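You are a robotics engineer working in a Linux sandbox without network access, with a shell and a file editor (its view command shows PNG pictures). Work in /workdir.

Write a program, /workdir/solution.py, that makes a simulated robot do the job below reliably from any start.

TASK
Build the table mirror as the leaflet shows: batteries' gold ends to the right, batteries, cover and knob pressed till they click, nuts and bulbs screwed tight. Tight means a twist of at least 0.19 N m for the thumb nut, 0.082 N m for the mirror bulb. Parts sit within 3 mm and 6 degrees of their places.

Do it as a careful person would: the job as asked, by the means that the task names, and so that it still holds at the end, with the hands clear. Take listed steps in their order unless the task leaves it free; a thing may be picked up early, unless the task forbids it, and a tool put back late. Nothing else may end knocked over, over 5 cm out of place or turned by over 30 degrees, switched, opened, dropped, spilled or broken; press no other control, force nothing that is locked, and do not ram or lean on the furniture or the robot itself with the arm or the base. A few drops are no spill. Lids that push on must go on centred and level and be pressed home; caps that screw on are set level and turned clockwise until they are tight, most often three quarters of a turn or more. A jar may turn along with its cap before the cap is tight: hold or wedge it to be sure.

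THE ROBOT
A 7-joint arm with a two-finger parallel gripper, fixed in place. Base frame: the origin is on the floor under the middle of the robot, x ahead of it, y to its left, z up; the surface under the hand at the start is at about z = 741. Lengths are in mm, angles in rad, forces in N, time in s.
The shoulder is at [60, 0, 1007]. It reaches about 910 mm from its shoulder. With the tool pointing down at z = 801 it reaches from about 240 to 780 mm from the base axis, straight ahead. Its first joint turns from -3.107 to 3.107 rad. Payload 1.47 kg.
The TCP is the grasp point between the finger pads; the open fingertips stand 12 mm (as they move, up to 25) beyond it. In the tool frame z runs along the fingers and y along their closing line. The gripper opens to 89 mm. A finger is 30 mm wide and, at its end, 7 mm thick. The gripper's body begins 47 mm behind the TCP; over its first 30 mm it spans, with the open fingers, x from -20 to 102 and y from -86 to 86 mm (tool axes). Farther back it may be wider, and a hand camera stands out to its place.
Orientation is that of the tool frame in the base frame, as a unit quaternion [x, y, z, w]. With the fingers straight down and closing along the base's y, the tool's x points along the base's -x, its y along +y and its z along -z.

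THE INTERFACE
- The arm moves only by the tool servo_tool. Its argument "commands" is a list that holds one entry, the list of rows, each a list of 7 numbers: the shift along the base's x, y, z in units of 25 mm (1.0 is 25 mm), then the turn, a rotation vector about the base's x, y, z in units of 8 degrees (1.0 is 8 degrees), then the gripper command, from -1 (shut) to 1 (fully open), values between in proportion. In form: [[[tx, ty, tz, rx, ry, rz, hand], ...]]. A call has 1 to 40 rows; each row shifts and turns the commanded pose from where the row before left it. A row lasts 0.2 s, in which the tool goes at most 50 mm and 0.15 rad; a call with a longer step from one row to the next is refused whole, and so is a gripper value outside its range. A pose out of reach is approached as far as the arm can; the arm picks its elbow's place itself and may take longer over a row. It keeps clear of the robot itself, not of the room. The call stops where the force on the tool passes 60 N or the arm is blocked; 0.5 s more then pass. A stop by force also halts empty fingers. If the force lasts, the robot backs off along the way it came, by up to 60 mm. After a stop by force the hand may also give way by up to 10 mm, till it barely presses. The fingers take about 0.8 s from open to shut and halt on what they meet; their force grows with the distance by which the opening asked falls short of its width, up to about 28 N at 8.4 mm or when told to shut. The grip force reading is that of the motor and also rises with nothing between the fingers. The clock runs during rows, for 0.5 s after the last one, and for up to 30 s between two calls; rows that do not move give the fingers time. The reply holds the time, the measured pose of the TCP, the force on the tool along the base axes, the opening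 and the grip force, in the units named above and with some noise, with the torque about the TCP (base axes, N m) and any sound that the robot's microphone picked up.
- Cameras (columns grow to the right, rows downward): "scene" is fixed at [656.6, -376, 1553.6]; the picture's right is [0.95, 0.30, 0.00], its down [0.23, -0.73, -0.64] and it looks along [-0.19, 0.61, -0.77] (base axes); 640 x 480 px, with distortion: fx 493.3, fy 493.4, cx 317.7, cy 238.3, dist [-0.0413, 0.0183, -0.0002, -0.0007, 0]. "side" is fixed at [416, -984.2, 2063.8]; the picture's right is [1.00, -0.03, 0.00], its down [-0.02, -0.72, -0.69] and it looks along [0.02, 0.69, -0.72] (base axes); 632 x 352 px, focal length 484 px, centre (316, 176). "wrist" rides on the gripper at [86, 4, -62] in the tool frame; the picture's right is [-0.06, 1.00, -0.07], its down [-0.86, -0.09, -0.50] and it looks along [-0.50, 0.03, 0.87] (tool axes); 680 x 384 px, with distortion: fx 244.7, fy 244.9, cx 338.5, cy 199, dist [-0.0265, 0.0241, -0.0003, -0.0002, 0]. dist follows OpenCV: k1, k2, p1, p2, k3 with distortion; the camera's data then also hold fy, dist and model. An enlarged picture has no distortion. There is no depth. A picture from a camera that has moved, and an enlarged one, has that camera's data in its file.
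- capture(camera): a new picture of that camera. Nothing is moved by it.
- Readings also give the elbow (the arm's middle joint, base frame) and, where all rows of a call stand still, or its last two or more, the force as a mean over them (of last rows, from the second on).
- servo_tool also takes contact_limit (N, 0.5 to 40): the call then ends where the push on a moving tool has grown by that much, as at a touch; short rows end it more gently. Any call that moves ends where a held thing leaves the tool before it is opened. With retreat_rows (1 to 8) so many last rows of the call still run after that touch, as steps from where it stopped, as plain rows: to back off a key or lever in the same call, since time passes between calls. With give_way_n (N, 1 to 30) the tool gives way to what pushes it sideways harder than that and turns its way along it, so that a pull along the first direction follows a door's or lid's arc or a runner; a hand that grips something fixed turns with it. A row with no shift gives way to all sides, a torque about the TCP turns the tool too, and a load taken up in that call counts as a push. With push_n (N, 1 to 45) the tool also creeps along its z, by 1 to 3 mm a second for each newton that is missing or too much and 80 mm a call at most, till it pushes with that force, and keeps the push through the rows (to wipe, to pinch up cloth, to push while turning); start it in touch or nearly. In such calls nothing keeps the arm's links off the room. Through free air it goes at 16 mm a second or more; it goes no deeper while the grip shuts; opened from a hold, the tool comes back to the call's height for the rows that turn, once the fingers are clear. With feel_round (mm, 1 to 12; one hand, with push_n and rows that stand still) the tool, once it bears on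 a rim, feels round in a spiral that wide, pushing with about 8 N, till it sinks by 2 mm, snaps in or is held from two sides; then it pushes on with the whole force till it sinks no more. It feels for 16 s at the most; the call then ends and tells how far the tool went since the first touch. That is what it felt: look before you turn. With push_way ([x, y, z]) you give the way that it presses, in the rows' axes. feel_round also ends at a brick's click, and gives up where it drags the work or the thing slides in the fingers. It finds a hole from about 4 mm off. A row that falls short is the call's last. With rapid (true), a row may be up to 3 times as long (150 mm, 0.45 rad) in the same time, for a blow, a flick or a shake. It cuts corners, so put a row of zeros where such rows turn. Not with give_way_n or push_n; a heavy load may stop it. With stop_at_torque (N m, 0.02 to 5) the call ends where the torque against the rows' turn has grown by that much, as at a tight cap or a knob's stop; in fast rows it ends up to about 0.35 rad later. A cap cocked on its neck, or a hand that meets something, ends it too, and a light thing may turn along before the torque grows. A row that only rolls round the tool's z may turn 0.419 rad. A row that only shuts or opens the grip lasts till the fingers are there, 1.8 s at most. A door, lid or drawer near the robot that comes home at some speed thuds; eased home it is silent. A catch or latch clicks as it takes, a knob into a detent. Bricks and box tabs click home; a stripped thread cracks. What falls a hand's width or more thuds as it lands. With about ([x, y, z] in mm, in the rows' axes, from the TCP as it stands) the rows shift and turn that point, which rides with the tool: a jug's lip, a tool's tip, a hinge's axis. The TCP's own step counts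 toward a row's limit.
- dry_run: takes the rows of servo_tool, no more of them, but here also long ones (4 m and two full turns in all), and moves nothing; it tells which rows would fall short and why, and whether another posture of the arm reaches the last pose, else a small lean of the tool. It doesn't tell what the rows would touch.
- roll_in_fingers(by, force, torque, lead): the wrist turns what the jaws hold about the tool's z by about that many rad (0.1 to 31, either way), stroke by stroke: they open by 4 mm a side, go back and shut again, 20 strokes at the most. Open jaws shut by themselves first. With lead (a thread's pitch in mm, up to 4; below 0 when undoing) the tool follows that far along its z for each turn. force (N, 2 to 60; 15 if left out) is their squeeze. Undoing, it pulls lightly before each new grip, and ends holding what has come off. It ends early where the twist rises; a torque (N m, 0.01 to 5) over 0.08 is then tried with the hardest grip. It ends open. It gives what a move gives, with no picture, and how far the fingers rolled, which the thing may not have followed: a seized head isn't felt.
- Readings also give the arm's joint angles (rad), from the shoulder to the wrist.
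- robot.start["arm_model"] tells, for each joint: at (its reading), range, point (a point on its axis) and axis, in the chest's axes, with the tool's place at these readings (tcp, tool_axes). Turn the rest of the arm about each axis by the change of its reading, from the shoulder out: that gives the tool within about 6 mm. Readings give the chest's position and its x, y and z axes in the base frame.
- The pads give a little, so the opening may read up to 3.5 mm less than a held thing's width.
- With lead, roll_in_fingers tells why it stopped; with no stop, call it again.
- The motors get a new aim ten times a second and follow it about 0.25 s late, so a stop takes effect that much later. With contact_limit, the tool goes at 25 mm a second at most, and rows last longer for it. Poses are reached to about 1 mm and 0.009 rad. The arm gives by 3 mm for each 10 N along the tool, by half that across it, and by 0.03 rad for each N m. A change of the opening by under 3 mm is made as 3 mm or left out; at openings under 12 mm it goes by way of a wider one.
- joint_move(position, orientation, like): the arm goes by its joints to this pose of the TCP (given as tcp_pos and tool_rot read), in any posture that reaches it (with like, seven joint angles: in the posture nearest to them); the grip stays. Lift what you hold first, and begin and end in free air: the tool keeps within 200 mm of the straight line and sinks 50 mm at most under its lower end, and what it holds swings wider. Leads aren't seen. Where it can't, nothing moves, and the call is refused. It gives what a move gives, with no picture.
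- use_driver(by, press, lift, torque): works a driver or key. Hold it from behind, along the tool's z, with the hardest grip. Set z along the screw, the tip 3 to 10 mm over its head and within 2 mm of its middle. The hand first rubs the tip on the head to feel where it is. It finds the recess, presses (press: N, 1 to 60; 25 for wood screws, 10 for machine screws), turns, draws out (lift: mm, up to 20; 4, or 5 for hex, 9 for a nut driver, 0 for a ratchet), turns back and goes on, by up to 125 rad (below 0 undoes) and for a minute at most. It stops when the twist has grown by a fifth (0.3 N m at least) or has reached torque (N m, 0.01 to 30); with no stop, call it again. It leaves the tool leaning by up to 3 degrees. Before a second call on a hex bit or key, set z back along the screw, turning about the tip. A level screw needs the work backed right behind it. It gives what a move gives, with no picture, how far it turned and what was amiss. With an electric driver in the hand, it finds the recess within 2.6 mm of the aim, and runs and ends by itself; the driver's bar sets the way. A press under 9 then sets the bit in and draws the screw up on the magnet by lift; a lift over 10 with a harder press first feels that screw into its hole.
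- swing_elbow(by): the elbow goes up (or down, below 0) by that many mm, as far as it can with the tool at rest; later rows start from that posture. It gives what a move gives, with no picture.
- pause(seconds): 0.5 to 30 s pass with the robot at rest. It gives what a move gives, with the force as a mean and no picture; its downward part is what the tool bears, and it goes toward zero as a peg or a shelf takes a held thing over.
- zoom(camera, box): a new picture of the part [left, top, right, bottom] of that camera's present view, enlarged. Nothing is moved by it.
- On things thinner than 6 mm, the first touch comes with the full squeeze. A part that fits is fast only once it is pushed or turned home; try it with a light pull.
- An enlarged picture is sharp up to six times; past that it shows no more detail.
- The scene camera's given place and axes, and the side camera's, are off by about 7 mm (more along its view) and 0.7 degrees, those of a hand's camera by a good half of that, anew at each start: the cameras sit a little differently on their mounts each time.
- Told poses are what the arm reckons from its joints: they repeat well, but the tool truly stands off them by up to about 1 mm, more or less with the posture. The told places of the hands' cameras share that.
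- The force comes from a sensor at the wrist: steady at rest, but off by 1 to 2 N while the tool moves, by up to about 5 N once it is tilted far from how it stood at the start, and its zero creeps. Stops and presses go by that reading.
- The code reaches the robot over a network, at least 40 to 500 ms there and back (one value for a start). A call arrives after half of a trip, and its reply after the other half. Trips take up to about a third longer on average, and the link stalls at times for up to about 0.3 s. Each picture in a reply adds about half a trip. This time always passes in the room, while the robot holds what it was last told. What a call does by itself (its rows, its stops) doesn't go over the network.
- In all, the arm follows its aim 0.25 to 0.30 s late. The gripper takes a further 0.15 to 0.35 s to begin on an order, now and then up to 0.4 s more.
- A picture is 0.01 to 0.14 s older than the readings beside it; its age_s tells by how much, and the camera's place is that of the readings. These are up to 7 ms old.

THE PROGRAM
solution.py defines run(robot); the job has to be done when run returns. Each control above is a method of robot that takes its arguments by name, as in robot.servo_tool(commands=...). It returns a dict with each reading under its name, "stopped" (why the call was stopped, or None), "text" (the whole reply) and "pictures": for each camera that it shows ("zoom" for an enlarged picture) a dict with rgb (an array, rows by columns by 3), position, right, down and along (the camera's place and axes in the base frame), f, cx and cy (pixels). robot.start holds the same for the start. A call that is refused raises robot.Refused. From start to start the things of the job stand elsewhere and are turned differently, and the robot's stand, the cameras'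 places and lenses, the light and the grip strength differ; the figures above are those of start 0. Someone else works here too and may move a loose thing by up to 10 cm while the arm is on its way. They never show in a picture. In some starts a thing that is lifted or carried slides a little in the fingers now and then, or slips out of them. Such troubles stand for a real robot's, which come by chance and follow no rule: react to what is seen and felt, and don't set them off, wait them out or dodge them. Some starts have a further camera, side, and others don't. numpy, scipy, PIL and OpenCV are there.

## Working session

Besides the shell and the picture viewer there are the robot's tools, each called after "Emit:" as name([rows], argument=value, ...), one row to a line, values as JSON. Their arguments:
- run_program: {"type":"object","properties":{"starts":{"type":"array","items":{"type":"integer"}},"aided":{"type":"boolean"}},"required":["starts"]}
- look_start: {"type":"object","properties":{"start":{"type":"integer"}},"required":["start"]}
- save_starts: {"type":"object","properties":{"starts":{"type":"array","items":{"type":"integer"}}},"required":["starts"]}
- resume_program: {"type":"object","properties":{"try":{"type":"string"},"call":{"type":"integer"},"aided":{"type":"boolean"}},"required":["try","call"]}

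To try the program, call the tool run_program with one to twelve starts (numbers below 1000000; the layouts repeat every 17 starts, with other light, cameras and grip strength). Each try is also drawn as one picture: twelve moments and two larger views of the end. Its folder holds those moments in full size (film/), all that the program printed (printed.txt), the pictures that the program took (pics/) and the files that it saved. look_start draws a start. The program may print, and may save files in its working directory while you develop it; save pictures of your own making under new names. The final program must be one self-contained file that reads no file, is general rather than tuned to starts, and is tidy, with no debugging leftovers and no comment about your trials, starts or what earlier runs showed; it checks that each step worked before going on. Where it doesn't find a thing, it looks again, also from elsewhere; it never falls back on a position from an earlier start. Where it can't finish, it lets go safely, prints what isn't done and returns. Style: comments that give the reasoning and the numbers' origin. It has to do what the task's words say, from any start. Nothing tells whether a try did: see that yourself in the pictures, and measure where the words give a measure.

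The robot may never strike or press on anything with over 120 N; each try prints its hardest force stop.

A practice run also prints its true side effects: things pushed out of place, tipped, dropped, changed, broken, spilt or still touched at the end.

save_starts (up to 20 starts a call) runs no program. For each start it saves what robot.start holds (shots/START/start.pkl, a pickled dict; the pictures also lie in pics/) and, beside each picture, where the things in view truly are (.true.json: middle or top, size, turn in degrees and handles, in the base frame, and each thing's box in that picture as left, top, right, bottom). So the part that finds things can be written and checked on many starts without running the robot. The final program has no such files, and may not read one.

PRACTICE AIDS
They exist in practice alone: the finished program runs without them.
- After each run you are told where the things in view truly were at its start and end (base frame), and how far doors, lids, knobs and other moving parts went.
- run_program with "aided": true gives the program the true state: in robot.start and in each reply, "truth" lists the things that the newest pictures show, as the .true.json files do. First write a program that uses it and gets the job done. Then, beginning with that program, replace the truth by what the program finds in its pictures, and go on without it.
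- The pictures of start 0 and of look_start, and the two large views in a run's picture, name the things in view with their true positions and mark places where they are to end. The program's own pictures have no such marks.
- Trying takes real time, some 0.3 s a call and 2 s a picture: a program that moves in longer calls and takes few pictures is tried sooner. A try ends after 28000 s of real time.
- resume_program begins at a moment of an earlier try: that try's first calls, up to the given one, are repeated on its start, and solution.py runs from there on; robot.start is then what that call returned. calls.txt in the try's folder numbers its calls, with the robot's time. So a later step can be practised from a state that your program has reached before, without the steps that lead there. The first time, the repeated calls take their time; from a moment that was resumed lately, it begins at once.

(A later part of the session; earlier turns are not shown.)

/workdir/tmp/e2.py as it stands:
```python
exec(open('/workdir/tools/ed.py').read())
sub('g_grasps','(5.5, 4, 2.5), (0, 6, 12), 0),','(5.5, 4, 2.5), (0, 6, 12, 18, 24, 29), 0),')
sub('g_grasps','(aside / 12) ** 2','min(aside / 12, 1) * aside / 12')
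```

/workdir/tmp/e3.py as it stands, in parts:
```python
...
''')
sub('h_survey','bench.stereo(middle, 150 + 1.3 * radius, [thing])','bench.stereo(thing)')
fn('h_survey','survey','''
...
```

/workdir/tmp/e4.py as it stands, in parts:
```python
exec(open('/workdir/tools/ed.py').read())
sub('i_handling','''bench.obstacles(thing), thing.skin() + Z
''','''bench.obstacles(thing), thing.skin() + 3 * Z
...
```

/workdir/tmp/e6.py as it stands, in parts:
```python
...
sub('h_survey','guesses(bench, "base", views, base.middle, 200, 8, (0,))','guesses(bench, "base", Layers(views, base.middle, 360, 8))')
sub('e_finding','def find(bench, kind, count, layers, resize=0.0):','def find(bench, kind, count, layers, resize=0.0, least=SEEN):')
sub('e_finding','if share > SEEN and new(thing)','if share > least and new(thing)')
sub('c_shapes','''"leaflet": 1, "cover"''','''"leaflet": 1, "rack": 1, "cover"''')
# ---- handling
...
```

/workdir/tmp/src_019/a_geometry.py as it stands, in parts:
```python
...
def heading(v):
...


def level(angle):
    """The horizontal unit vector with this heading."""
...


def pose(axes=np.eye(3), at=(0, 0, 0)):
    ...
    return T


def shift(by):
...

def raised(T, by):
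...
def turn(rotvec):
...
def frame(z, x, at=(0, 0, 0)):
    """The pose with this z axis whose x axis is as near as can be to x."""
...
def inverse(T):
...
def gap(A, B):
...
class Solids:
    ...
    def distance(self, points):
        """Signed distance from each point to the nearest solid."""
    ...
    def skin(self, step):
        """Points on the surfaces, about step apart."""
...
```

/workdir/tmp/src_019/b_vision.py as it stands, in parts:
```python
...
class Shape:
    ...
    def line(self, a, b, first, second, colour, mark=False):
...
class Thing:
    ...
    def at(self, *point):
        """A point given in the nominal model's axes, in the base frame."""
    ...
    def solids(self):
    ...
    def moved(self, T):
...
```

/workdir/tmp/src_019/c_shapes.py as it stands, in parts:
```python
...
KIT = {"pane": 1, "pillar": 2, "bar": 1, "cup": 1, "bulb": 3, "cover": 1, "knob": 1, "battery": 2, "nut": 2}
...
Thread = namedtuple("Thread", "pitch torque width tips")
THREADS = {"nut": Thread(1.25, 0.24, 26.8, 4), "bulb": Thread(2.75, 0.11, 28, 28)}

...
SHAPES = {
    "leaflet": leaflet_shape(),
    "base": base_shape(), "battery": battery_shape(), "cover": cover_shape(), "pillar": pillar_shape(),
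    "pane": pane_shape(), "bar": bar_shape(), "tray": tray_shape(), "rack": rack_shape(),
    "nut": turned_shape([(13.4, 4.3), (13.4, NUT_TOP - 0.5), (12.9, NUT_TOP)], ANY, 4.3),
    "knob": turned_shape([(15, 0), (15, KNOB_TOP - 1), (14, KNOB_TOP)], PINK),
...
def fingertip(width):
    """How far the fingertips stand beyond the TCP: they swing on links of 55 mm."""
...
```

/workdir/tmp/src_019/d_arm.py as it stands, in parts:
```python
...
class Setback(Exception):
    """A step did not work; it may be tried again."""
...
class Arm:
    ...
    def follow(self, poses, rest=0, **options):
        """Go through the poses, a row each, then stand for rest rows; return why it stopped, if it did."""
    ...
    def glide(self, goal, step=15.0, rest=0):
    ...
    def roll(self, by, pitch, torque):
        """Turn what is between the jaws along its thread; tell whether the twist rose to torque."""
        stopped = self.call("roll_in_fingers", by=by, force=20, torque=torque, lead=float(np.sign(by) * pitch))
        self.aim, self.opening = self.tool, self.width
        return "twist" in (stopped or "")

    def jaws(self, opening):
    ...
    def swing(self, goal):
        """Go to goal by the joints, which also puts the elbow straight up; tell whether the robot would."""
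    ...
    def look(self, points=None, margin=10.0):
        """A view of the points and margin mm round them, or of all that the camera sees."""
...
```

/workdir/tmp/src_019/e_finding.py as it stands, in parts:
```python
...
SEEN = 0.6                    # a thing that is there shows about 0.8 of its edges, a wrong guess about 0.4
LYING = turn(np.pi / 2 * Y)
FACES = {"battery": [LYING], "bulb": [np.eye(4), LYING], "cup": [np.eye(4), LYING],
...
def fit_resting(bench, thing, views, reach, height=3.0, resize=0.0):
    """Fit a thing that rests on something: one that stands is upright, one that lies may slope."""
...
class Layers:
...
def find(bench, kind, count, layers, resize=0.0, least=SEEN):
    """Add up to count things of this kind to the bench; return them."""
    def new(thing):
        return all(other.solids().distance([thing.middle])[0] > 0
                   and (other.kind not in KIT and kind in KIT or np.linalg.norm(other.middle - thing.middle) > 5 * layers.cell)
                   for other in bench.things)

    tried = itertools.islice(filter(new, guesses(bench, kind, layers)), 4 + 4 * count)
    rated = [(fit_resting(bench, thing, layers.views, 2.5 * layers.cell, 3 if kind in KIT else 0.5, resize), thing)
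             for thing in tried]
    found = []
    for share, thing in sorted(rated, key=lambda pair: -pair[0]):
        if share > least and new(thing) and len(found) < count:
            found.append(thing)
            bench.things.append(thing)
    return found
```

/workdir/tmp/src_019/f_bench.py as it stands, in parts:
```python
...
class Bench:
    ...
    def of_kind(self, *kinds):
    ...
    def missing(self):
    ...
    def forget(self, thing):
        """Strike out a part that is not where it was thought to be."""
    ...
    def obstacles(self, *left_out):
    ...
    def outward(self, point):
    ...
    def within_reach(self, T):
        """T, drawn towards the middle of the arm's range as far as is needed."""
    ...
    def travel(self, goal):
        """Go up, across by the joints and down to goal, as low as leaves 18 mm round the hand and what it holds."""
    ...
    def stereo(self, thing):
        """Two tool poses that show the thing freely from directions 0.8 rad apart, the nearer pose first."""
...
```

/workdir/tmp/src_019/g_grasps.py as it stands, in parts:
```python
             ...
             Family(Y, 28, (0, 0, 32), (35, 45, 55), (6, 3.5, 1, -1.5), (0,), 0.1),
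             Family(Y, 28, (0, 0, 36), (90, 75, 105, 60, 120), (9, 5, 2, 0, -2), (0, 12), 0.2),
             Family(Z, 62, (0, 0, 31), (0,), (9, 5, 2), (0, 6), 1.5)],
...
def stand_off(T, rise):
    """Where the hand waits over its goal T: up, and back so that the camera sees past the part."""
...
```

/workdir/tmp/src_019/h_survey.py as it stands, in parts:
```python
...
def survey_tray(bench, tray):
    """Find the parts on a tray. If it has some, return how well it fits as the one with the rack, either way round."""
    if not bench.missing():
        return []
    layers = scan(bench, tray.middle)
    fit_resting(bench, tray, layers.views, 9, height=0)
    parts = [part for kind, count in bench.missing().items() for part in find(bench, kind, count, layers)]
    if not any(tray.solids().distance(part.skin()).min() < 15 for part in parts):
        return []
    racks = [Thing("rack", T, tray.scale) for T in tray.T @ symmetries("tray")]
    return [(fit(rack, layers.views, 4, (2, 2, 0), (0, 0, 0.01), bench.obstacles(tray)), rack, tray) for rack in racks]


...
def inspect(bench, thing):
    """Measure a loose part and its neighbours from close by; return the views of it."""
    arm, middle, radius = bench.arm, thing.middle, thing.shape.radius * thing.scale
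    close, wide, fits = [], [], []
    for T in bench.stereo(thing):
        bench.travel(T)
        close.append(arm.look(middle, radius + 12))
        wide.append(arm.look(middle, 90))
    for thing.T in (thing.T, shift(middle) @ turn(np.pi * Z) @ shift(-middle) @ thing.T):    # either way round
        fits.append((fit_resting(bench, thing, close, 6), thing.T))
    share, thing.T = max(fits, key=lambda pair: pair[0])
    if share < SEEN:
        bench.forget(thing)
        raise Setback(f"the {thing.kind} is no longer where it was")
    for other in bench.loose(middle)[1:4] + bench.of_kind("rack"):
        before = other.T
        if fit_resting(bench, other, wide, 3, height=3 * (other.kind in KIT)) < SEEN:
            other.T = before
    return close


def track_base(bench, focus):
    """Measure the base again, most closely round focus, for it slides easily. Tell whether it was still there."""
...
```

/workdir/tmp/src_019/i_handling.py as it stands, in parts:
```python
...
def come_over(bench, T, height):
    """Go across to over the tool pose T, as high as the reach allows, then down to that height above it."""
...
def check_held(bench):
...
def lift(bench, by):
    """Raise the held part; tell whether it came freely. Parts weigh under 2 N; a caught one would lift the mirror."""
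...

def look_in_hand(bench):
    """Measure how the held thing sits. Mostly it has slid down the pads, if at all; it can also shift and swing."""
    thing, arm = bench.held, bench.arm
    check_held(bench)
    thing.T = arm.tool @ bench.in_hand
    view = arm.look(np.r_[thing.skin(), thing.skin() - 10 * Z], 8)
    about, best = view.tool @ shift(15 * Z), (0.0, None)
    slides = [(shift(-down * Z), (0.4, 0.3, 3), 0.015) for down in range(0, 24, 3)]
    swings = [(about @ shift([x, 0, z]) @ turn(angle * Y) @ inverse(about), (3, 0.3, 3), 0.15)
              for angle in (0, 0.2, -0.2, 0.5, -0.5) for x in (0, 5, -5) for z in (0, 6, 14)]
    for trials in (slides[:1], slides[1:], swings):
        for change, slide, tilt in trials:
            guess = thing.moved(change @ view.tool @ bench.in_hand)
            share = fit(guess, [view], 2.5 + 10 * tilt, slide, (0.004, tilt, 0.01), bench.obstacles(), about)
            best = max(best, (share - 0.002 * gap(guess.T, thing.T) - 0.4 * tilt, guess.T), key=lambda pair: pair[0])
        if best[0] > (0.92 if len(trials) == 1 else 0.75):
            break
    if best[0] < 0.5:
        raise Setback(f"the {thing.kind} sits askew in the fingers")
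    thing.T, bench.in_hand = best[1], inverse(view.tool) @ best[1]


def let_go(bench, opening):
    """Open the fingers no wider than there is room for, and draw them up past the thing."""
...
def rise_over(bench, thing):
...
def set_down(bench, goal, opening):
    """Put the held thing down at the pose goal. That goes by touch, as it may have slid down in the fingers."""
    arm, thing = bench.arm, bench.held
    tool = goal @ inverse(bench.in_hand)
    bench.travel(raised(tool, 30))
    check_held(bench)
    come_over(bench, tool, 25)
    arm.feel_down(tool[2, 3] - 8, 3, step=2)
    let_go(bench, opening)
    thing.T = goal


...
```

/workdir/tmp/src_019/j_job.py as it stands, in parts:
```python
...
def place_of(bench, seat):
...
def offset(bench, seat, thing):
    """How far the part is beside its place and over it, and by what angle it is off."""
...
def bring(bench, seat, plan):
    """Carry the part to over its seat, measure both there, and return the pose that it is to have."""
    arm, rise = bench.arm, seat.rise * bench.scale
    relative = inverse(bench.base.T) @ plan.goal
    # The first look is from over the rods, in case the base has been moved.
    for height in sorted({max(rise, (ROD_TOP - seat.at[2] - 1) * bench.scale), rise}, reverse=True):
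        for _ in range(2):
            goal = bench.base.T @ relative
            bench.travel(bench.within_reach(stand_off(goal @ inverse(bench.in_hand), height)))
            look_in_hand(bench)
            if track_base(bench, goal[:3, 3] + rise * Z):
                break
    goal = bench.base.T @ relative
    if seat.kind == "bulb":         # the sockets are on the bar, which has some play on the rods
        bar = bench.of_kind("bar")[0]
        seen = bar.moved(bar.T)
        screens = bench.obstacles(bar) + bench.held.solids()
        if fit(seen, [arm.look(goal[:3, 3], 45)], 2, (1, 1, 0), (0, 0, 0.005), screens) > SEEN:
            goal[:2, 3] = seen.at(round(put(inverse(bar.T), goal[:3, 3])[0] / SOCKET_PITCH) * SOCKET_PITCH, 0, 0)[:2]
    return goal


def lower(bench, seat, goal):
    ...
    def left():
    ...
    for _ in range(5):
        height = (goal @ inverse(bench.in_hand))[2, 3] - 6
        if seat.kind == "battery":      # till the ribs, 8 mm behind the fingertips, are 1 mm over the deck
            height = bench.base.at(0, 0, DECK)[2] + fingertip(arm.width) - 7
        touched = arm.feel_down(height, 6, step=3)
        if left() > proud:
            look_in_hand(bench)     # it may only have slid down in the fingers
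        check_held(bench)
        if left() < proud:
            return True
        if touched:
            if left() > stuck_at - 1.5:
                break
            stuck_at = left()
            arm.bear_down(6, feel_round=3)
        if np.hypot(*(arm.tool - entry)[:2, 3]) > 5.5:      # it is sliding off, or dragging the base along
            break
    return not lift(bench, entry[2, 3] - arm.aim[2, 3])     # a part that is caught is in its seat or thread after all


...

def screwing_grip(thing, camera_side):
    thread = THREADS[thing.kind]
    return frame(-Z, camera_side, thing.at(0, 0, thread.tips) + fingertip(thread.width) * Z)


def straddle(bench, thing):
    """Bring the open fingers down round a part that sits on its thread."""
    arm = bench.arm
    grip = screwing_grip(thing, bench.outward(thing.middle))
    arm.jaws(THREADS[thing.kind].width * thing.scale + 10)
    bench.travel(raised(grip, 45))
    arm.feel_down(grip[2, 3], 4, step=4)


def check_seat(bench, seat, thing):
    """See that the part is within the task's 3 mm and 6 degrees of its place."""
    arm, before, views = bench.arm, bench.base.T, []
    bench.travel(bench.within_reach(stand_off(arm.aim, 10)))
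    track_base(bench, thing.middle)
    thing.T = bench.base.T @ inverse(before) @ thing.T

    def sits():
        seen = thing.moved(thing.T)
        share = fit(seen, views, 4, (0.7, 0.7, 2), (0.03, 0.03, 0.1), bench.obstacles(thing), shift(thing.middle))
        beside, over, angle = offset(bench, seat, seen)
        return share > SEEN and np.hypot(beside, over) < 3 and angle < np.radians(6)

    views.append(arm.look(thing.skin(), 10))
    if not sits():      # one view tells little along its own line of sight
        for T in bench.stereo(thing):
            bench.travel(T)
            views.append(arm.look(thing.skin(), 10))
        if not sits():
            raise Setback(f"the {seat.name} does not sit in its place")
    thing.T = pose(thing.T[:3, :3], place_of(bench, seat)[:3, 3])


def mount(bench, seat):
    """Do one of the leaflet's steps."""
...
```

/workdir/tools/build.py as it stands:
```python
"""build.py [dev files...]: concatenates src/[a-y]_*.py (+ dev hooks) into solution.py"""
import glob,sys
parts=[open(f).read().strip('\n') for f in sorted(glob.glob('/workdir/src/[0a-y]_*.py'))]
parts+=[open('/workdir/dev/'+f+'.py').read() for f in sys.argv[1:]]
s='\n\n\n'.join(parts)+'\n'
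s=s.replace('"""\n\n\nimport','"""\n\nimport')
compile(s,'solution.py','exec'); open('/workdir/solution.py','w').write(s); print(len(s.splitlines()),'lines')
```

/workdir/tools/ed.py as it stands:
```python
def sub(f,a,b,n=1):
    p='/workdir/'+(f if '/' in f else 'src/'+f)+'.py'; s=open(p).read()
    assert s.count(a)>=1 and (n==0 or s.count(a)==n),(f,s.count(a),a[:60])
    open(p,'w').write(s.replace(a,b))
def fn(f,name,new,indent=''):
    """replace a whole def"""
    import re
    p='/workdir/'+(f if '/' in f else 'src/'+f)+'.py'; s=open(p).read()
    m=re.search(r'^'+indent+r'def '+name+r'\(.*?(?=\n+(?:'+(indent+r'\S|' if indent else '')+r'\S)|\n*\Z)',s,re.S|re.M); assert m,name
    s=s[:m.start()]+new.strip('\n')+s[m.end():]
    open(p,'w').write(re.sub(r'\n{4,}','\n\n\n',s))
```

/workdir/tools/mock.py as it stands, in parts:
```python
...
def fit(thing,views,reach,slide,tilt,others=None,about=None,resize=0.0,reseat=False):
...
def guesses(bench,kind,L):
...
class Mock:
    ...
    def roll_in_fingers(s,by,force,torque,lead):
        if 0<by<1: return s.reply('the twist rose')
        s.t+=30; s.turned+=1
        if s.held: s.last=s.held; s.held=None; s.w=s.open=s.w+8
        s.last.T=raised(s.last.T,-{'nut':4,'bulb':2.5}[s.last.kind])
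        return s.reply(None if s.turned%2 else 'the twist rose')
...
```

```bash
cd /workdir && sed -n 95,170p src/a_geometry.py; cat src/b_vision.py
```

```text
    @staticmethod
    def cylinder(radius, zs, at=(0, 0)):
        return Solids(shift([*at, np.mean(zs)]), [radius, radius, np.ptp(zs) / 2], [True])

    def __add__(self, other):
        return Solids(np.r_[self.T, other.T], np.r_[self.half, other.half], np.r_[self.round, other.round])

    def __getitem__(self, which):
        return Solids(self.T[which], self.half[which], self.round[which])

    def placed(self, T, scale=1.0):
        scaled = self.T.copy()
        scaled[:, :3, 3] *= scale
        return Solids(T @ scaled, self.half * scale, self.round)

    def near(self, point, reach):
        return self[self.distances([point])[:, 0] < reach]

    def _local(self, points):
        return (np.asarray(points, float)[None] - self.T[:, None, :3, 3]) @ self.T[:, :3, :3]

    def distances(self, points):
        q = np.abs(self._local(points))
        q[self.round, :, 0] = np.hypot(q[self.round, :, 0], q[self.round, :, 1])
        q[self.round, :, 1] = 0
        q -= self.half[:, None]
        return np.linalg.norm(np.maximum(q, 0), axis=2) + np.minimum(q.max(2), 0)

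    def distance(self, points):
        """Signed distance from each point to the nearest solid."""
        return self.distances(points).min(0, initial=1e3)

    def hide(self, eye, points, grow):
        """Which points lie behind a solid, as seen from eye, if the solids are larger by grow."""
        o = self._local([eye])
        d = self._local(points) - o + 1e-9
        half = np.maximum(self.half + grow, 1e-3)[:, None]
        a, b = (-half - o) / d, (half - o) / d
        enter, leave = np.minimum(a, b).max(2), np.maximum(a, b).min(2)
        o, d, radius = o[self.round, :, :2], d[self.round, :, :2], half[self.round, :, 0]
        dd, od = (d * d).sum(2), (o * d).sum(2)
        root = np.sqrt(np.maximum(od ** 2 - dd * ((o * o).sum(2) - radius ** 2), 0))
        enter[self.round] = np.maximum(enter[self.round], (-od - root) / dd)
        leave[self.round] = np.minimum(leave[self.round], (-od + root) / dd)
        return ((enter < leave) & (enter < 1) & (enter > 0)).any(0)

    def skin(self, step):
        """Points on the surfaces, about step apart."""
        parts = []
        for T, half, is_round in zip(self.T, self.half, self.round):
            ticks = [np.linspace(-1, 1, int(np.ceil(2 * h / step)) + 1) for h in half]
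            q = np.stack(np.meshgrid(*ticks), -1).reshape(-1, 3)
            q = q[np.abs(q).max(1) == 1]
            if is_round:
                q[:, :2] = unit(q[:, :2]) * np.abs(q[:, :2]).max(1, keepdims=True)
            parts.append(put(T, q * half))
        return np.concatenate(parts)


class Hull:
    """Points on solids that move with the tool, to measure their room."""

    def __init__(self, solids):
        self.centres, self.radii = solids.T[:, :3, 3], np.linalg.norm(solids.half, axis=1)
        steps = np.maximum(self.radii / 8, 3)
        self.skins = [solids[[k]].skin(step) for k, step in enumerate(steps)]
        self.allowance = steps - 3      # large solids have fewer points and are given more room for it

    def clearance(self, T, obstacles, enough):
        """The least distance to the obstacles at tool pose T, if it is less than enough."""
        close = obstacles.distances(put(T, self.centres)) - self.radii - self.allowance < enough
        return min([enough] + [obstacles[close[:, k]].distance(put(T, self.skins[k])).min() - self.allowance[k]
                               for k in np.flatnonzero(close.any(0))])
# ---------------------------------------------------------------------------
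# Seeing: every pose is measured by laying a model's edges on the pictures.
# ---------------------------------------------------------------------------

ANY, WHITE, CREAM, PINK, WARM, BRASS, DARK, RED, STEEL, GLASS = range(10)


def above(value, limit, width):
    """A soft step from 0 to 1 at limit."""
    return 0.5 + 0.5 * np.tanh((value - limit) / width)


def likeness(rgb, colour):
    """How well white-balanced pixels match a colour, from 0 to 1.

    Ratios of channels are used, since the exposure changes with every picture.
    As (log r/g, log g/b) the table is near (-0.17, 0.22), wood (0.27, 0.46),
    brass (0.27, 0.85), the bulbs (0.03, 0.1) and the pink plastic (0.2 to 0.7, 0.1).
    """
    log = np.log(np.maximum(rgb, 0) + 6)
    a, b, value = log[..., 0] - log[..., 1], log[..., 1] - log[..., 2], rgb.max(-1)
    if colour == WHITE:
        return above(0.12, np.abs(a - 0.02), 0.04) * above(0.2, np.abs(b), 0.06) * above(value, 70, 20)
    if colour == CREAM:
        return above(0.14, np.abs(a - 0.04), 0.04) * above(0.3, np.abs(b), 0.07) * above(value, 65, 20)
    if colour == PINK:
        return above(a, 0.11, 0.04) * above(0.42 * a + 0.11, b, 0.06) * above(value, 35, 12)
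    if colour == WARM:
        return above(b, np.maximum(0.42 * a + 0.12, 0.24), 0.06) * above(a, 0.03, 0.05)
    if colour == BRASS:
        return above(b, 0.75, 0.2)
    if colour == DARK:
        return above(70, value, 25)
    if colour == RED:
        return above(a, 0.6, 0.2) * above(0.5 * a, b, 0.1)
    if colour == STEEL:
        return above(a, -0.14, 0.06)
    if colour == GLASS:
        return above(0.09, b, 0.04) * above(0.05, a, 0.04) * above(value, 70, 20)
    return np.ones(rgb.shape[:-1], np.float32)


class Lens:
    """What is known of the wrist camera: its seat on the tool and its colour cast."""

    def __init__(self, told_seat):
        self.told_seat = told_seat
        self.seat = told_seat.copy()
        self.balance = np.ones(3, np.float32)


def camera_pose(picture):
    axes = np.c_[picture["right"], picture["down"], picture["along"]]
    return pose(Rotation.from_matrix(axes).as_matrix(), picture["position"])


class View:
    """An enlarged, and therefore undistorted, picture of the wrist camera."""

    def __init__(self, picture, lens, width):
        self.lens, self.width, self.f = lens, width, picture["f"]
        self.rgb = cv2.GaussianBlur(np.float32(picture["rgb"]), (0, 0), 0.8)
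        self.size = np.array(self.rgb.shape[1::-1])
        self.centre = np.array([picture["cx"], picture["cy"]]) - 0.5    # pixel centres at whole numbers
        self.told = camera_pose(picture)

    @property
    def tool(self):
        return self.told @ inverse(self.lens.told_seat)

    @property
    def T(self):
        return self.tool @ self.lens.seat

    @property
    def eye(self):
        return self.T[:3, 3]

    def project(self, points):
        q = put(inverse(self.T), points)
        return self.f * q[..., :2] / np.maximum(q[..., 2:], 1) + self.centre

    def holds(self, uv, margin=1):
        return ((uv >= margin) & (uv < self.size - 1 - margin)).all(-1)

    def on_plane(self, uv, height):
        """Where the sight lines through these pixels meet a horizontal plane."""
        xy = (np.asarray(uv, float) - self.centre) / self.f
        rays = np.concatenate([xy, np.ones_like(xy[..., :1])], -1) @ self.T[:3, :3].T
        return self.eye + rays * (height - self.eye[2]) / np.minimum(rays[..., 2:], -0.05)

    def colours(self, uv):
        """White-balanced colours at a two-dimensional array of pixel places."""
        return cv2.remap(self.rgb, np.float32(uv), None, cv2.INTER_LINEAR,
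                         borderMode=cv2.BORDER_REPLICATE) * self.lens.balance

    def hand(self):
        return hand_solids(self.width, with_camera=False).placed(self.tool)


class Shape:
    """A thing's model at the nominal size: its solids and the edges that show.

    An edge has the normals of its two faces. It is an outline where just one of
    them faces the camera and a crease where both do. A mark (paint, a hole's
    rim) has its face's normal and the way from its colour outwards.
    """

    def __init__(self):
        self.solids = Solids()
        self.lines, self.rings, self.cones = [], [], []

    def skin(self):
        return self.solids.skin(5)

    @property
    def middle(self):
        return (self.skin.min(0) + self.skin.max(0)) / 2

    @property
    def radius(self):
        return np.linalg.norm(self.skin - self.middle, axis=1).max()

    def line(self, a, b, first, second, colour, mark=False):
        self.lines.append((np.array(a, float), np.array(b, float), first, second, colour, mark))

    def block(self, xs, ys, zs, colour=None, corner=0.0, solid=True):
        """A box; with rounded corners its upright edges are left out."""
        if solid:
            self.solids += Solids.box(xs, ys, zs)
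        if colour is None:
            return
        span = np.array([xs, ys, zs], float)
        for k in range(2 if corner else 3):
            i, j = (k + 1) % 3, (k + 2) % 3
            for p, q in itertools.product((0, 1), repeat=2):
                ends = np.zeros((2, 3))
                ends[:, i], ends[:, j], ends[:, k] = span[i, p], span[j, q], span[k] + [corner, -corner]
                self.line(*ends, np.eye(3)[i] * (2 * p - 1), np.eye(3)[j] * (2 * q - 1), colour)

    def patch(self, xs, ys, z, colour):
        """A rectangular mark on a face that looks up."""
        for k in (0, 1):
            self.line((xs[k], ys[0], z), (xs[k], ys[1], z), Z, X * (2 * k - 1), colour, True)
            self.line((xs[0], ys[k], z), (xs[1], ys[k], z), Z, Y * (2 * k - 1), colour, True)

    def hole(self, radius, z, at=(0, 0)):
        self.rings.append((np.array([*at, z], float), radius, (0, 1), (1, 0), ANY, True))

    def lathe(self, profile, colour, at=(0, 0), smooth=False, solid=True):
        """A turned body; its profile lists (radius, z) from the foot up."""
        profile = np.array(profile, float)
        normals = unit(np.diff(profile, axis=0) @ [[0, -1], [1, 0]])
        normals = np.r_[[[0, -1]], normals, [[0, 1]]]
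        for k, (radius, z) in enumerate(profile):
            if radius:
                self.rings.append((np.array([*at, z]), radius, *normals[k:k + 2], colour, None if smooth else False))
        for low, high, normal in zip(profile, profile[1:], normals[1:]):
            if high[1] > low[1]:
                self.cones.append((np.array([*at, 0.0]), low, high, normal, colour))
                if solid:
                    self.solids += Solids.cylinder((low[0] + high[0]) / 2, (low[1], high[1]), at)

    def edges(self, eye, step):
        """Points on the edges that face eye, with tangent, outward way, colour and weight."""
        found = []

        def add(points, tangents, first, second, colour, mark):
            sight = unit(eye - points)
            one, two = (sight * first).sum(1), (sight * second).sum(1)
            crease = (one > 0.05) & (two > 0.05) & (mark is False)
            keep = one > 0.2 if mark else crease | ((one > 0) != (two > 0))
            rows = np.zeros((len(points), 11))
            rows[:, :3], rows[:, 3:6], rows[:, 6:9] = points, tangents, second if mark else first + second
            rows[:, 9], rows[:, 10] = np.where(crease, ANY, colour), np.where(crease, 0.4, 1)
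            found.append(rows[keep])

        def along(a, b):
            count = max(1, int(np.linalg.norm(b - a) / step))
            return a + (np.arange(count)[:, None] + 0.5) / count * (b - a)

        for a, b, *rest in self.lines:
            add(along(a, b), unit(b - a), *rest)
        for centre, radius, first, second, *rest in self.rings:
            angles = np.linspace(0, 2 * np.pi, max(12, int(6.3 * radius / step)), endpoint=False)
            out = np.c_[np.cos(angles), np.sin(angles), 0 * angles]
            add(centre + radius * out, np.cross(Z, out), out * first[0] + Z * first[1],
                out * second[0] + Z * second[1], *rest)
        for foot, low, high, normal, colour in self.cones:
            # A cone's outline lies where its normal is square to the sight line.
            e = eye - foot
            cosine = (normal[0] * low[0] - normal[1] * (e[2] - low[1])) / (normal[0] * np.hypot(*e[:2]) + 1e-9)
            for side in (-1, 1) if abs(cosine) < 0.98 else ():
                out = level(heading(e) + side * np.arccos(cosine))
                a, b = foot + out * low[0] + Z * low[1], foot + out * high[0] + Z * high[1]
                add(along(a, b), unit(b - a), unit(eye - a), out * normal[0] + Z * normal[1], colour, True)
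        return np.concatenate(found)


class Thing:
    """A thing of some kind, with its pose and size factor."""

    def __init__(self, kind, T, scale):
        self.kind, self.shape, self.T, self.scale = kind, SHAPES[kind], T, scale

    def at(self, *point):
        """A point given in the nominal model's axes, in the base frame."""
        return put(self.T, np.array(point, float) * self.scale)

    @property
    def middle(self):
        return self.at(*self.shape.middle)

    @property
    def top(self):
        return np.r_[self.middle[:2], self.skin()[:, 2].max()]

    @property
    def lying(self):
        return abs(self.T[2, 2]) < 0.7

    def skin(self):
        return put(self.T, self.shape.skin * self.scale)

    def solids(self):
        return self.shape.solids.placed(self.T, self.scale)

    def moved(self, T):
        return Thing(self.kind, T, self.scale)


def all_solids(things):
    return sum((thing.solids() for thing in things), Solids())


class Edges:
    """A thing's visible edge points in one view, each with the picture's edges near it."""

    def __init__(self, thing, view, reach, others):
        self.view = view
        eye = view.eye
        own = thing.solids()
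        mm_per_px = max(own.distance([eye])[0], 40) / view.f
        rows = thing.shape.edges(put(inverse(thing.T), eye) / thing.scale, 5 * mm_per_px)
        rows = rows[view.holds(view.project(put(thing.T, rows[:, :3] * thing.scale)), 4)]
        rows = rows[::len(rows) // 700 + 1]
        points = put(thing.T, rows[:, :3] * thing.scale)
        # Edge points lie on their own solids: they are tested from a little way off them.
        lifted = points + 0.8 * unit(rows[:, 6:9]) @ thing.T[:3, :3].T + 2 * unit(eye - points)
        seen = ~(own.hide(eye, lifted, -0.4) | others.hide(eye, lifted, 0.2) | view.hand().hide(eye, points, 1.2))
        rows, points = rows[seen], points[seen]
        self.model, self.weight, self.count = rows[:, :3], rows[:, 10], len(rows)
        if not self.count:
            return
        self.uv = view.project(points)
        tangent = unit(view.project(points + 0.1 * rows[:, 3:6] @ thing.T[:3, :3].T) - self.uv)
        outward = view.project(points + 0.1 * rows[:, 6:9] @ thing.T[:3, :3].T) - self.uv
        self.normal = tangent @ [[0, -1], [1, 0]]
        self.normal *= np.where((self.normal * outward).sum(1) < 0, -1, 1)[:, None]
        self.mm = put(inverse(view.T), points)[:, 2] / view.f
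        self._search(tangent, rows[:, 9].astype(int), int(np.clip(reach / np.median(self.mm), 3, 60)))

    def _search(self, tangent, colours, reach):
        """Rate each colour step along the normals, the more if the right colour ends there."""
        ticks = np.arange(-reach - 3, reach + 4)
        uv = self.uv[:, None] + ticks[:, None] * self.normal[:, None]
        rgb = sum(self.view.colours(uv + k * tangent[:, None]) for k in (-1.5, 0, 1.5)) / 3
        slope = np.sqrt(rgb[:, 2:] + 8) - np.sqrt(rgb[:, :-2] + 8)
        grey = slope.mean(2, keepdims=True)
        step = np.linalg.norm(grey + 3 * (slope - grey), axis=2)    # a shadow changes the grey alone
        left, middle, right = step[:, 1:-3], step[:, 2:-2], step[:, 3:-1]
        peak = (middle >= left) & (middle > right) & (middle > 0.3) & self.view.holds(uv[:, 3:-3])
        self.offset = ticks[3:-3] + 0.5 * (right - left) / np.maximum(2 * middle - left - right, 1e-6) * peak
        self.rating = peak * middle / (middle + 1.2)
        for colour in set(colours) - {ANY}:
            match = likeness(rgb[colours == colour], colour)
            self.rating[colours == colour] *= (0.08 + 0.92 * match[:, 1:-5]) * (1 - 0.75 * match[:, 5:-1])
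        self.rating[colours == ANY] *= 0.7

    def compare(self, thing, spread, swell=0.0):
        """Each point's miss in mm from its likeliest edge, that edge's rating, and the way of the miss."""
        T = self.view.T
        q = put(inverse(T) @ thing.T, self.model * thing.scale)
        now = ((self.view.f * q[:, :2] / q[:, 2:] + self.view.centre - self.uv) * self.normal).sum(1)
        miss = (self.offset - now[:, None]) * self.mm[:, None] - swell
        rating = self.rating * np.exp(-0.5 * (miss / np.maximum(spread, 0.8 * self.mm)[:, None]) ** 2)
        best = np.arange(self.count), rating.argmax(1)
        way = np.c_[self.normal, -(self.normal * q[:, :2]).sum(1) / q[:, 2]] @ T[:3, :3].T
        return miss[best], rating[best], way


def fit(thing, views, reach, slide, tilt, others=Solids(), about=None, resize=0.0, reseat=False):
    """Move a thing till its edges lie on those of the views; return the share that do.

    reach is how far off it may be. slide and tilt tell how sure its pose is
    beforehand (standard deviations) along and round the axes of the frame
    about, by default its own; resize is the same for its size. With reseat the
    camera's seat is fitted too: it is told to about 5 mm and 0.008 rad.
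    Two more errors are fitted so that they are not taken for the thing's: blur
    and rounded corners swell all outlines by about 0.15 mm, and from posture
    to posture the arm stands off its told pose by about 0.5 mm.
    """
    lens = views[0].lens
    posture = np.cumsum([0] + [gap(a.told, b.told) > 1 for a, b in zip(views, views[1:])])
    doubt = np.r_[np.ones(3) * slide, np.ones(3) * tilt, resize, np.repeat([5, 0.008], 3) * reseat, 0.15,
                  np.full(3 * posture[-1] + 3, 0.5 * (posture[-1] > 0))]
    about = thing.T if about is None else about
    relative, gone = inverse(about) @ thing.T, np.zeros(len(doubt))

    def seen_from(k):
        return thing.moved(shift((gone * doubt)[14 + 3 * k:][:3]) @ thing.T)

    for search in (reach, max(reach / 3, 0.9), 0.9)[:3 if reach > 2.7 else 2]:
        sets = [(k, edges) for k, view in zip(posture, views)
                if (edges := Edges(seen_from(k), view, search, others)).count > 3]
        if not sets:
            return 0.0
        for spread in np.maximum(search * np.array([0.6, 0.5, 0.4, 0.3, 0.22, 0.22]), 0.25):
            normal_matrix, pull = np.eye(len(doubt)), -gone
            for k, edges in sets:
                miss, rating, way = edges.compare(seen_from(k), spread, gone[13] * doubt[13])
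                own, arm = way @ about[:3, :3], put(relative, edges.model * thing.scale)
                seen, sight = way @ edges.view.T[:3, :3], put(inverse(edges.view.T) @ about, arm)
                J = doubt * np.c_[own, np.cross(arm, own), (arm * own).sum(1), -seen, -np.cross(sight, seen),
                                  np.ones(edges.count), np.kron(np.eye(posture[-1] + 1)[k], way)]
                # Errors of neighbouring points go together: a view counts as 40 points at the most.
                error = np.maximum(spread, edges.mm) / 2
                weight = rating * edges.weight * min(1, 40 / edges.count) / error ** 2
                normal_matrix += J.T @ (J * weight[:, None])
                pull = pull + J.T @ (miss * weight)
            change = np.linalg.solve(normal_matrix, pull)
            gone += change
            gone[13] = np.clip(gone[13], -3, 3)     # more would be another edge, not blur
            change *= doubt
            about = about @ shift(change[:3]) @ turn(change[3:6])
            thing.T, thing.scale = about @ relative, thing.scale * (1 + change[6])
            lens.seat = lens.seat @ shift(change[7:10]) @ turn(change[10:13])
    met = sum((edges.weight * np.minimum(edges.compare(seen_from(k), 0.45)[1] / 0.2, 1)).sum() for k, edges in sets)
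    return float(met / (sum(edges.weight.sum() for _, edges in sets) + 3))      # a few points alone prove nothing
```

```bash
cd /workdir && cat > tmp/e1.py <<'EOF'
exec(open('/workdir/tools/ed.py').read())
# 1. screwing
fn('j_job','screw','''
def screwing_grip(thing, camera_side):
    thread = THREADS[thing.kind]
    return frame(-Z, camera_side, thing.at(0, 0, thread.tips) + fingertip(thread.width) * Z)


def slow_stroke(bench, thing):
    """Turn the part by up to 2 rad in 8 s; tell whether the twist stopped that."""
    arm, thread = bench.arm, THREADS[thing.kind]
    grip = screwing_grip(thing, level(heading(bench.outward(thing.middle)) + 1))
    arm.glide(grip, step=3, rest=1)
    arm.jaws(0)
    end = grip @ shift(thread.pitch / np.pi * Z) @ turn(2 * Z)
    stopped = arm.follow(line(grip, end, 1, 0.051), stop_at_torque=thread.torque)
    arm.jaws(thread.width * thing.scale + 10)
    return bool(stopped)


def screw(bench, seat, thing):
    """Turn the part till it is down on its seat and tight. The hand is round it already."""
    arm, thread = bench.arm, THREADS[seat.kind]
    for _ in range(25):             # a nut takes about 7 turns, a bulb 3
        # A quick turn runs 0.3 rad past the stop and would swing the whole mirror round, so the last ones go slowly.
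        if offset(bench, seat, thing)[1] > thread.pitch + 1:
            resists = arm.roll(2 * np.pi, thread.pitch, thread.torque)
        else:
            resists = slow_stroke(bench, thing)
        if fit(thing, [arm.look(thing.skin(), 15)], 4, (0.7, 0.7, 3), 0, bench.obstacles(thing)) < GLIMPSED:
            break
        # The part may have slid in the fingers on its way here, and the strokes make the hand wander.
        arm.glide(screwing_grip(thing, arm.aim[:3, 0]), step=3, rest=1)
        if resists and offset(bench, seat, thing)[1] > 2:       # it jams before it is down: cross-threaded
            arm.roll(-np.pi, thread.pitch, 2 * thread.torque)
        # The twist's reading jitters, so a harder try makes sure; the pads may slip before that one ends.
        elif resists and any(arm.roll(0.4, thread.pitch, share * thread.torque) for share in (1.5, 1)):
            return rise_over(bench, thing)
    raise Setback(f"the {seat.name} does not screw down")
''')
s=open('/workdir/src/j_job.py').read()
g='''def screwing_grip(thing, camera_side):
    thread = THREADS[thing.kind]
    return frame(-Z, camera_side, thing.at(0, 0, thread.tips) + fingertip(thread.width) * Z)


'''
i=s.rindex(g); assert i>s.index(g); open('/workdir/src/j_job.py','w').write(s[:i]+s[i+len(g):])
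sub('d_arm','force=20, torque','force=28, torque')
sub('c_shapes','Thread(1.25, 0.24,','Thread(1.25, 0.22,')
sub('e_finding','LYING = turn','GLIMPSED = 0.42               # a pale bulb over the white base, or half hidden by the fingers, shows down to 0.5\nLYING = turn')
# 2. pane
fn('i_handling','look_in_hand','''
def look_in_hand(bench):
    """Measure how the held thing sits. Mostly it has slid down the pads, if at all; it can also shift and swing."""
    thing, arm = bench.held, bench.arm
    check_held(bench)
    thing.T = arm.tool @ bench.in_hand
    view = arm.look(np.r_[thing.skin(), thing.skin() - 10 * Z], 8)
    about, best = view.tool @ shift(15 * Z), (0.0, None)
    edge_on = thing.kind == "pane"      # its slant then hardly shows, and it hangs as level as it stood
    slides = [(shift(-down * Z), (0.4, 0.3, 3), 0 if edge_on else 0.015) for down in range(0, 24, 3)]
    swings = [(about @ shift([x, 0, z]) @ turn(angle * Y) @ inverse(about), (3, 0.3, 3), 0.15)
              for angle in (0, 0.2, -0.2, 0.5, -0.5) for x in (0, 5, -5) for z in (0, 6, 14) if not edge_on]
    for trials in (slides[:1], slides[1:], swings):
        for change, slide, tilt in trials:
            guess = thing.moved(change @ view.tool @ bench.in_hand)
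            share = fit(guess, [view], 2.5 + 10 * tilt, slide, (0.004, tilt, 0.01), bench.obstacles(), about)
            best = max(best, (share - 0.002 * gap(guess.T, thing.T) - 0.4 * tilt, guess.T), key=lambda pair: pair[0])
        if best[0] > (0.92 if len(trials) == 1 else 0.75):
            break
    if best[0] < GLIMPSED:
        raise Setback(f"the {thing.kind} sits askew in the fingers")
    thing.T, bench.in_hand = best[1], inverse(view.tool) @ best[1]
''')
sub('j_job','''        if left() < proud:
            return True
''','''        if left() < proud:
            return True
        if seat.kind == "pane":         # a touch on a corner swings it in the fingers; its holder sets it level again
            lift(bench, entry[2, 3] - arm.aim[2, 3])
            raise Setback("the pane has missed the grooves")
''')
sub('i_handling','''    bench.travel(raised(tool, 30))
    check_held(bench)
    come_over(bench, tool, 25)
''','''    bench.travel(raised(tool, 40))
    check_held(bench)
    come_over(bench, tool, 35)
''')
# 3. survey
sub('b_vision','''    """A thing of some kind, with its pose and size factor."""
''','''    """A thing of some kind, with its pose and size factor, and the share of its edges by which it was found."""
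''')
sub('b_vision','self.kind, self.shape, self.T, self.scale = kind, SHAPES[kind], T, scale','self.kind, self.shape, self.T, self.scale, self.share = kind, SHAPES[kind], T, scale, 0.0')
sub('e_finding','''    tried = itertools.islice(filter(new, guesses(bench, kind, layers)), 4 + 4 * count)
    rated = [(fit_resting(bench, thing, layers.views, 2.5 * layers.cell, 3 if kind in KIT else 0.5, resize), thing)
             for thing in tried]
    found = []
    for share, thing in sorted(rated, key=lambda pair: -pair[0]):
        if share > least and new(thing) and len(found) < count:
''','''    tried, found = list(itertools.islice(filter(new, guesses(bench, kind, layers)), 4 + 4 * count)), []
    for thing in tried:
        thing.share = fit_resting(bench, thing, layers.views, 2.5 * layers.cell, 3 if kind in KIT else 0.5, resize)
    for thing in sorted(tried, key=lambda thing: -thing.share):
        if thing.share > least and new(thing) and len(found) < count:
''')
sub('h_survey','''    parts = [part for kind, count in bench.missing().items() for part in find(bench, kind, count, layers)]
    if not any(tray.solids().distance(part.skin()).min() < 15 for part in parts):
''','''    for kind, count in KIT.items():
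        find(bench, kind, count, layers)
        for look_alike in sorted(bench.of_kind(kind), key=lambda part: -part.share)[count:]:
            bench.things.remove(look_alike)
    if not any(tray.solids().distance(part.skin()).min() < 15 for part in bench.of_kind(*KIT)):
''')
sub('h_survey','''    if share < SEEN:
        bench.forget(thing)''','''    if share < 0.65:        # from so close, a part shows 0.75 of its edges or more
        bench.forget(thing)''')
# 4. check_seat
fn('j_job','check_seat','''
def check_seat(bench, seat, thing):
    """See that the part is within the task's 3 mm and 6 degrees of its place."""
    arm, before, views = bench.arm, bench.base.T, []
    bench.travel(bench.within_reach(stand_off(arm.aim, 10)))
    track_base(bench, thing.middle)
    thing.T = pose((bench.base.T @ inverse(before) @ thing.T)[:3, :3], place_of(bench, seat)[:3, 3])

    def sits():
        seen = thing.moved(thing.T)
        share = fit(seen, views, 4, (0.7, 0.7, 2), (0.03, 0.03, 0.1), bench.obstacles(thing), shift(thing.middle))
        beside, over, angle = offset(bench, seat, seen)
        return share > (GLIMPSED if seat.kind == "bulb" else SEEN) and np.hypot(beside, over) < 3 and angle < np.radians(6)

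    views.append(arm.look(thing.skin(), 10))
    if not sits():      # one view tells little along its own line of sight
        for T in bench.stereo(thing):
            bench.travel(T)
            views.append(arm.look(thing.skin(), 10))
        if not sits():
            raise Setback(f"the {seat.name} does not sit in its place")
''')
# 5
sub('g_grasps','(9, 5, 2, 0, -2), (0, 12)','(9, 5, 2, 0), (0, 12)')
EOF
python3 tmp/e1.py && python3 tools/build.py log goon && grep -h '=====' runs/019_start62/log.txt | tail -12; (timeout 280 python3 tools/mock.py 10 2>&1 | tail)
```

```text
2072 lines
===== mount left pillar t 286.2
===== mount right pillar t 341.6
===== mount pane t 389.8
===== mount light bar t 435.5
===== mount left nut t 492.0
===== mount right nut t 775.5
===== mount right nut t 805.9
===== mount left bulb t 1071.8
===== mount middle bulb t 1215.3
===== mount right bulb t 1360.3
===== mount cup t 1529.1
===== mount knob t 1571.3
gave up left bulb
gave up middle bulb
gave up right bulb
The table mirror is built.
10 sim 7183 calls 2333 cpu 58 lay {} {'screw : the left bulb does not screw down': 5, 'screw : the middle bulb does not screw down': 5, 'screw : the right bulb does not screw down': 5}
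```

```bash
cd /workdir && sed -i "s/{'nut':4,'bulb':2.5}/{'nut':4,'bulb':4.5}/" tools/mock.py && (timeout 280 python3 tools/mock.py 10 2>&1 | tail -3); python3 tools/res.py 019 62 492.0 7 11 && python3 tools/build.py log goon resume
```

```text
gave up right bulb
The table mirror is built.
10 sim 5031 calls 1677 cpu 51 lay {} {'screw : the left bulb does not screw down': 5, 'screw : the right bulb does not screw down': 5}
356 492.0 s joint_move

2084 lines
```

```bash
cd /workdir && python3 tools/lg.py mock 10 'left bulb' -n | cut -c1-200 | sed -n 14,34p
```

```text
 > track_base t 563.5
 < track_base (True, array([500 -73 731]), -103.0) cpu 0.0
 > lower left bulb t 563.5
 . 567.1 servo 9 {cl: 6} [553.1 -33.3 961.3] err [0 0 0] F [0 0 0] w 26.45 0 stopped in row 1: touch
 < lower (True, array([-52 44 183.5])) cpu 0.1
 > screw left bulb bulb t 567.1
 > offset left bulb bulb t 567.1
 < offset [0 4.8 0] cpu 0.0
 . 597.1 roll_ {'by': 6.28, 'force': 28, 'torque': 0.11, 'lead': 2.75} [553.1 -33.3 961.3] err [0 0 0] F [0 0 0] w 34.45 0
 > offset left bulb bulb t 598.4
 < offset [0 0.3 0] cpu 0.0
 > offset left bulb bulb t 611.5
 < offset [0 0.3 0] cpu 0.0
 > offset left bulb bulb t 628.0
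 < offset [0 0.3 0] cpu 0.0
 > offset left bulb bulb t 644.5
 < offset [0 0.3 0] cpu 0.0
 > offset left bulb bulb t 661.0
 < offset [0 0.3 0] cpu 0.0
 > offset left bulb bulb t 677.5
 < offset [0 0.3 0] cpu 0.0
```

Emit:
resume_program(try="019_start62", call=356, aided=true)

```text
start 62: the program ran to its end; ended at 1474 s after 339 calls; force stops 0; side effects: none; picture: runs/020_start62/film.png
truly, at the start (base frame, mm): table mirror base middle [494.0, 230.0, 847.0], turned -52.0 degrees; grooved pillar middle [234.0, 475.0, 820.0], turned -54.0 degrees; grooved pillar middle [276.0, 377.0, 820.0], turned -71.0 degrees; mirror pane middle [305.0, 467.0, 817.0], turned 121.0 degrees; light bar middle [199.0, 396.0, 778.0], turned 109.0 degrees; brush cup middle [641.0, -175.0, 783.0], turned 25.0 degrees; battery middle [563.0, -26.0, 762.0], turned -133.0 degrees; battery middle [673.0, -83.0, 762.0], turned 131.0 degrees; battery cover middle [585.0, -110.0, 762.0], turned 43.0 degrees; thumb nut middle [726.0, -129.0, 762.0], turned 23.0 degrees; thumb nut middle [651.0, -14.0, 762.0], turned -143.0 degrees; mirror bulb middle [667.0, 137.0, 763.0], turned 52.0 degrees; mirror bulb middle [693.0, -9.0, 789.0], turned 65.0 degrees; mirror bulb middle [767.0, -103.0, 786.0], turned -43.0 degrees; dimmer knob middle [575.0, 39.0, 763.0], turned -71.0 degrees; mirror frame tray middle [234.0, 424.0, 763.0], turned -59.0 degrees
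truly, at the end (base frame, mm): table mirror base middle [474.0, 240.0, 847.0], turned -70.0 degrees; grooved pillar middle [550.0, 163.0, 847.0], turned 109.0 degrees; grooved pillar middle [482.0, 349.0, 847.0], turned -70.0 degrees; mirror pane middle [516.0, 257.0, 849.0], turned 110.0 degrees; light bar middle [517.0, 256.0, 927.0], turned 110.0 degrees; brush cup middle [641.0, -175.0, 783.0], turned 25.0 degrees; battery middle [463.0, 236.0, 769.0], turned -70.0 degrees; battery middle [437.0, 226.0, 769.0], turned -69.0 degrees; battery cover middle [450.0, 231.0, 788.0], turned 110.0 degrees; thumb nut middle [551.0, 161.0, 936.0], turned 178.0 degrees; thumb nut middle [481.0, 350.0, 936.0], turned 49.0 degrees; mirror bulb middle [667.0, 137.0, 763.0], turned 52.0 degrees; mirror bulb middle [499.0, 305.0, 961.0], turned 178.0 degrees; mirror bulb middle [517.0, 256.0, 961.0], turned 86.0 degrees; dimmer knob middle [575.0, 39.0, 763.0], turned -71.0 degrees
The table mirror is built.
```

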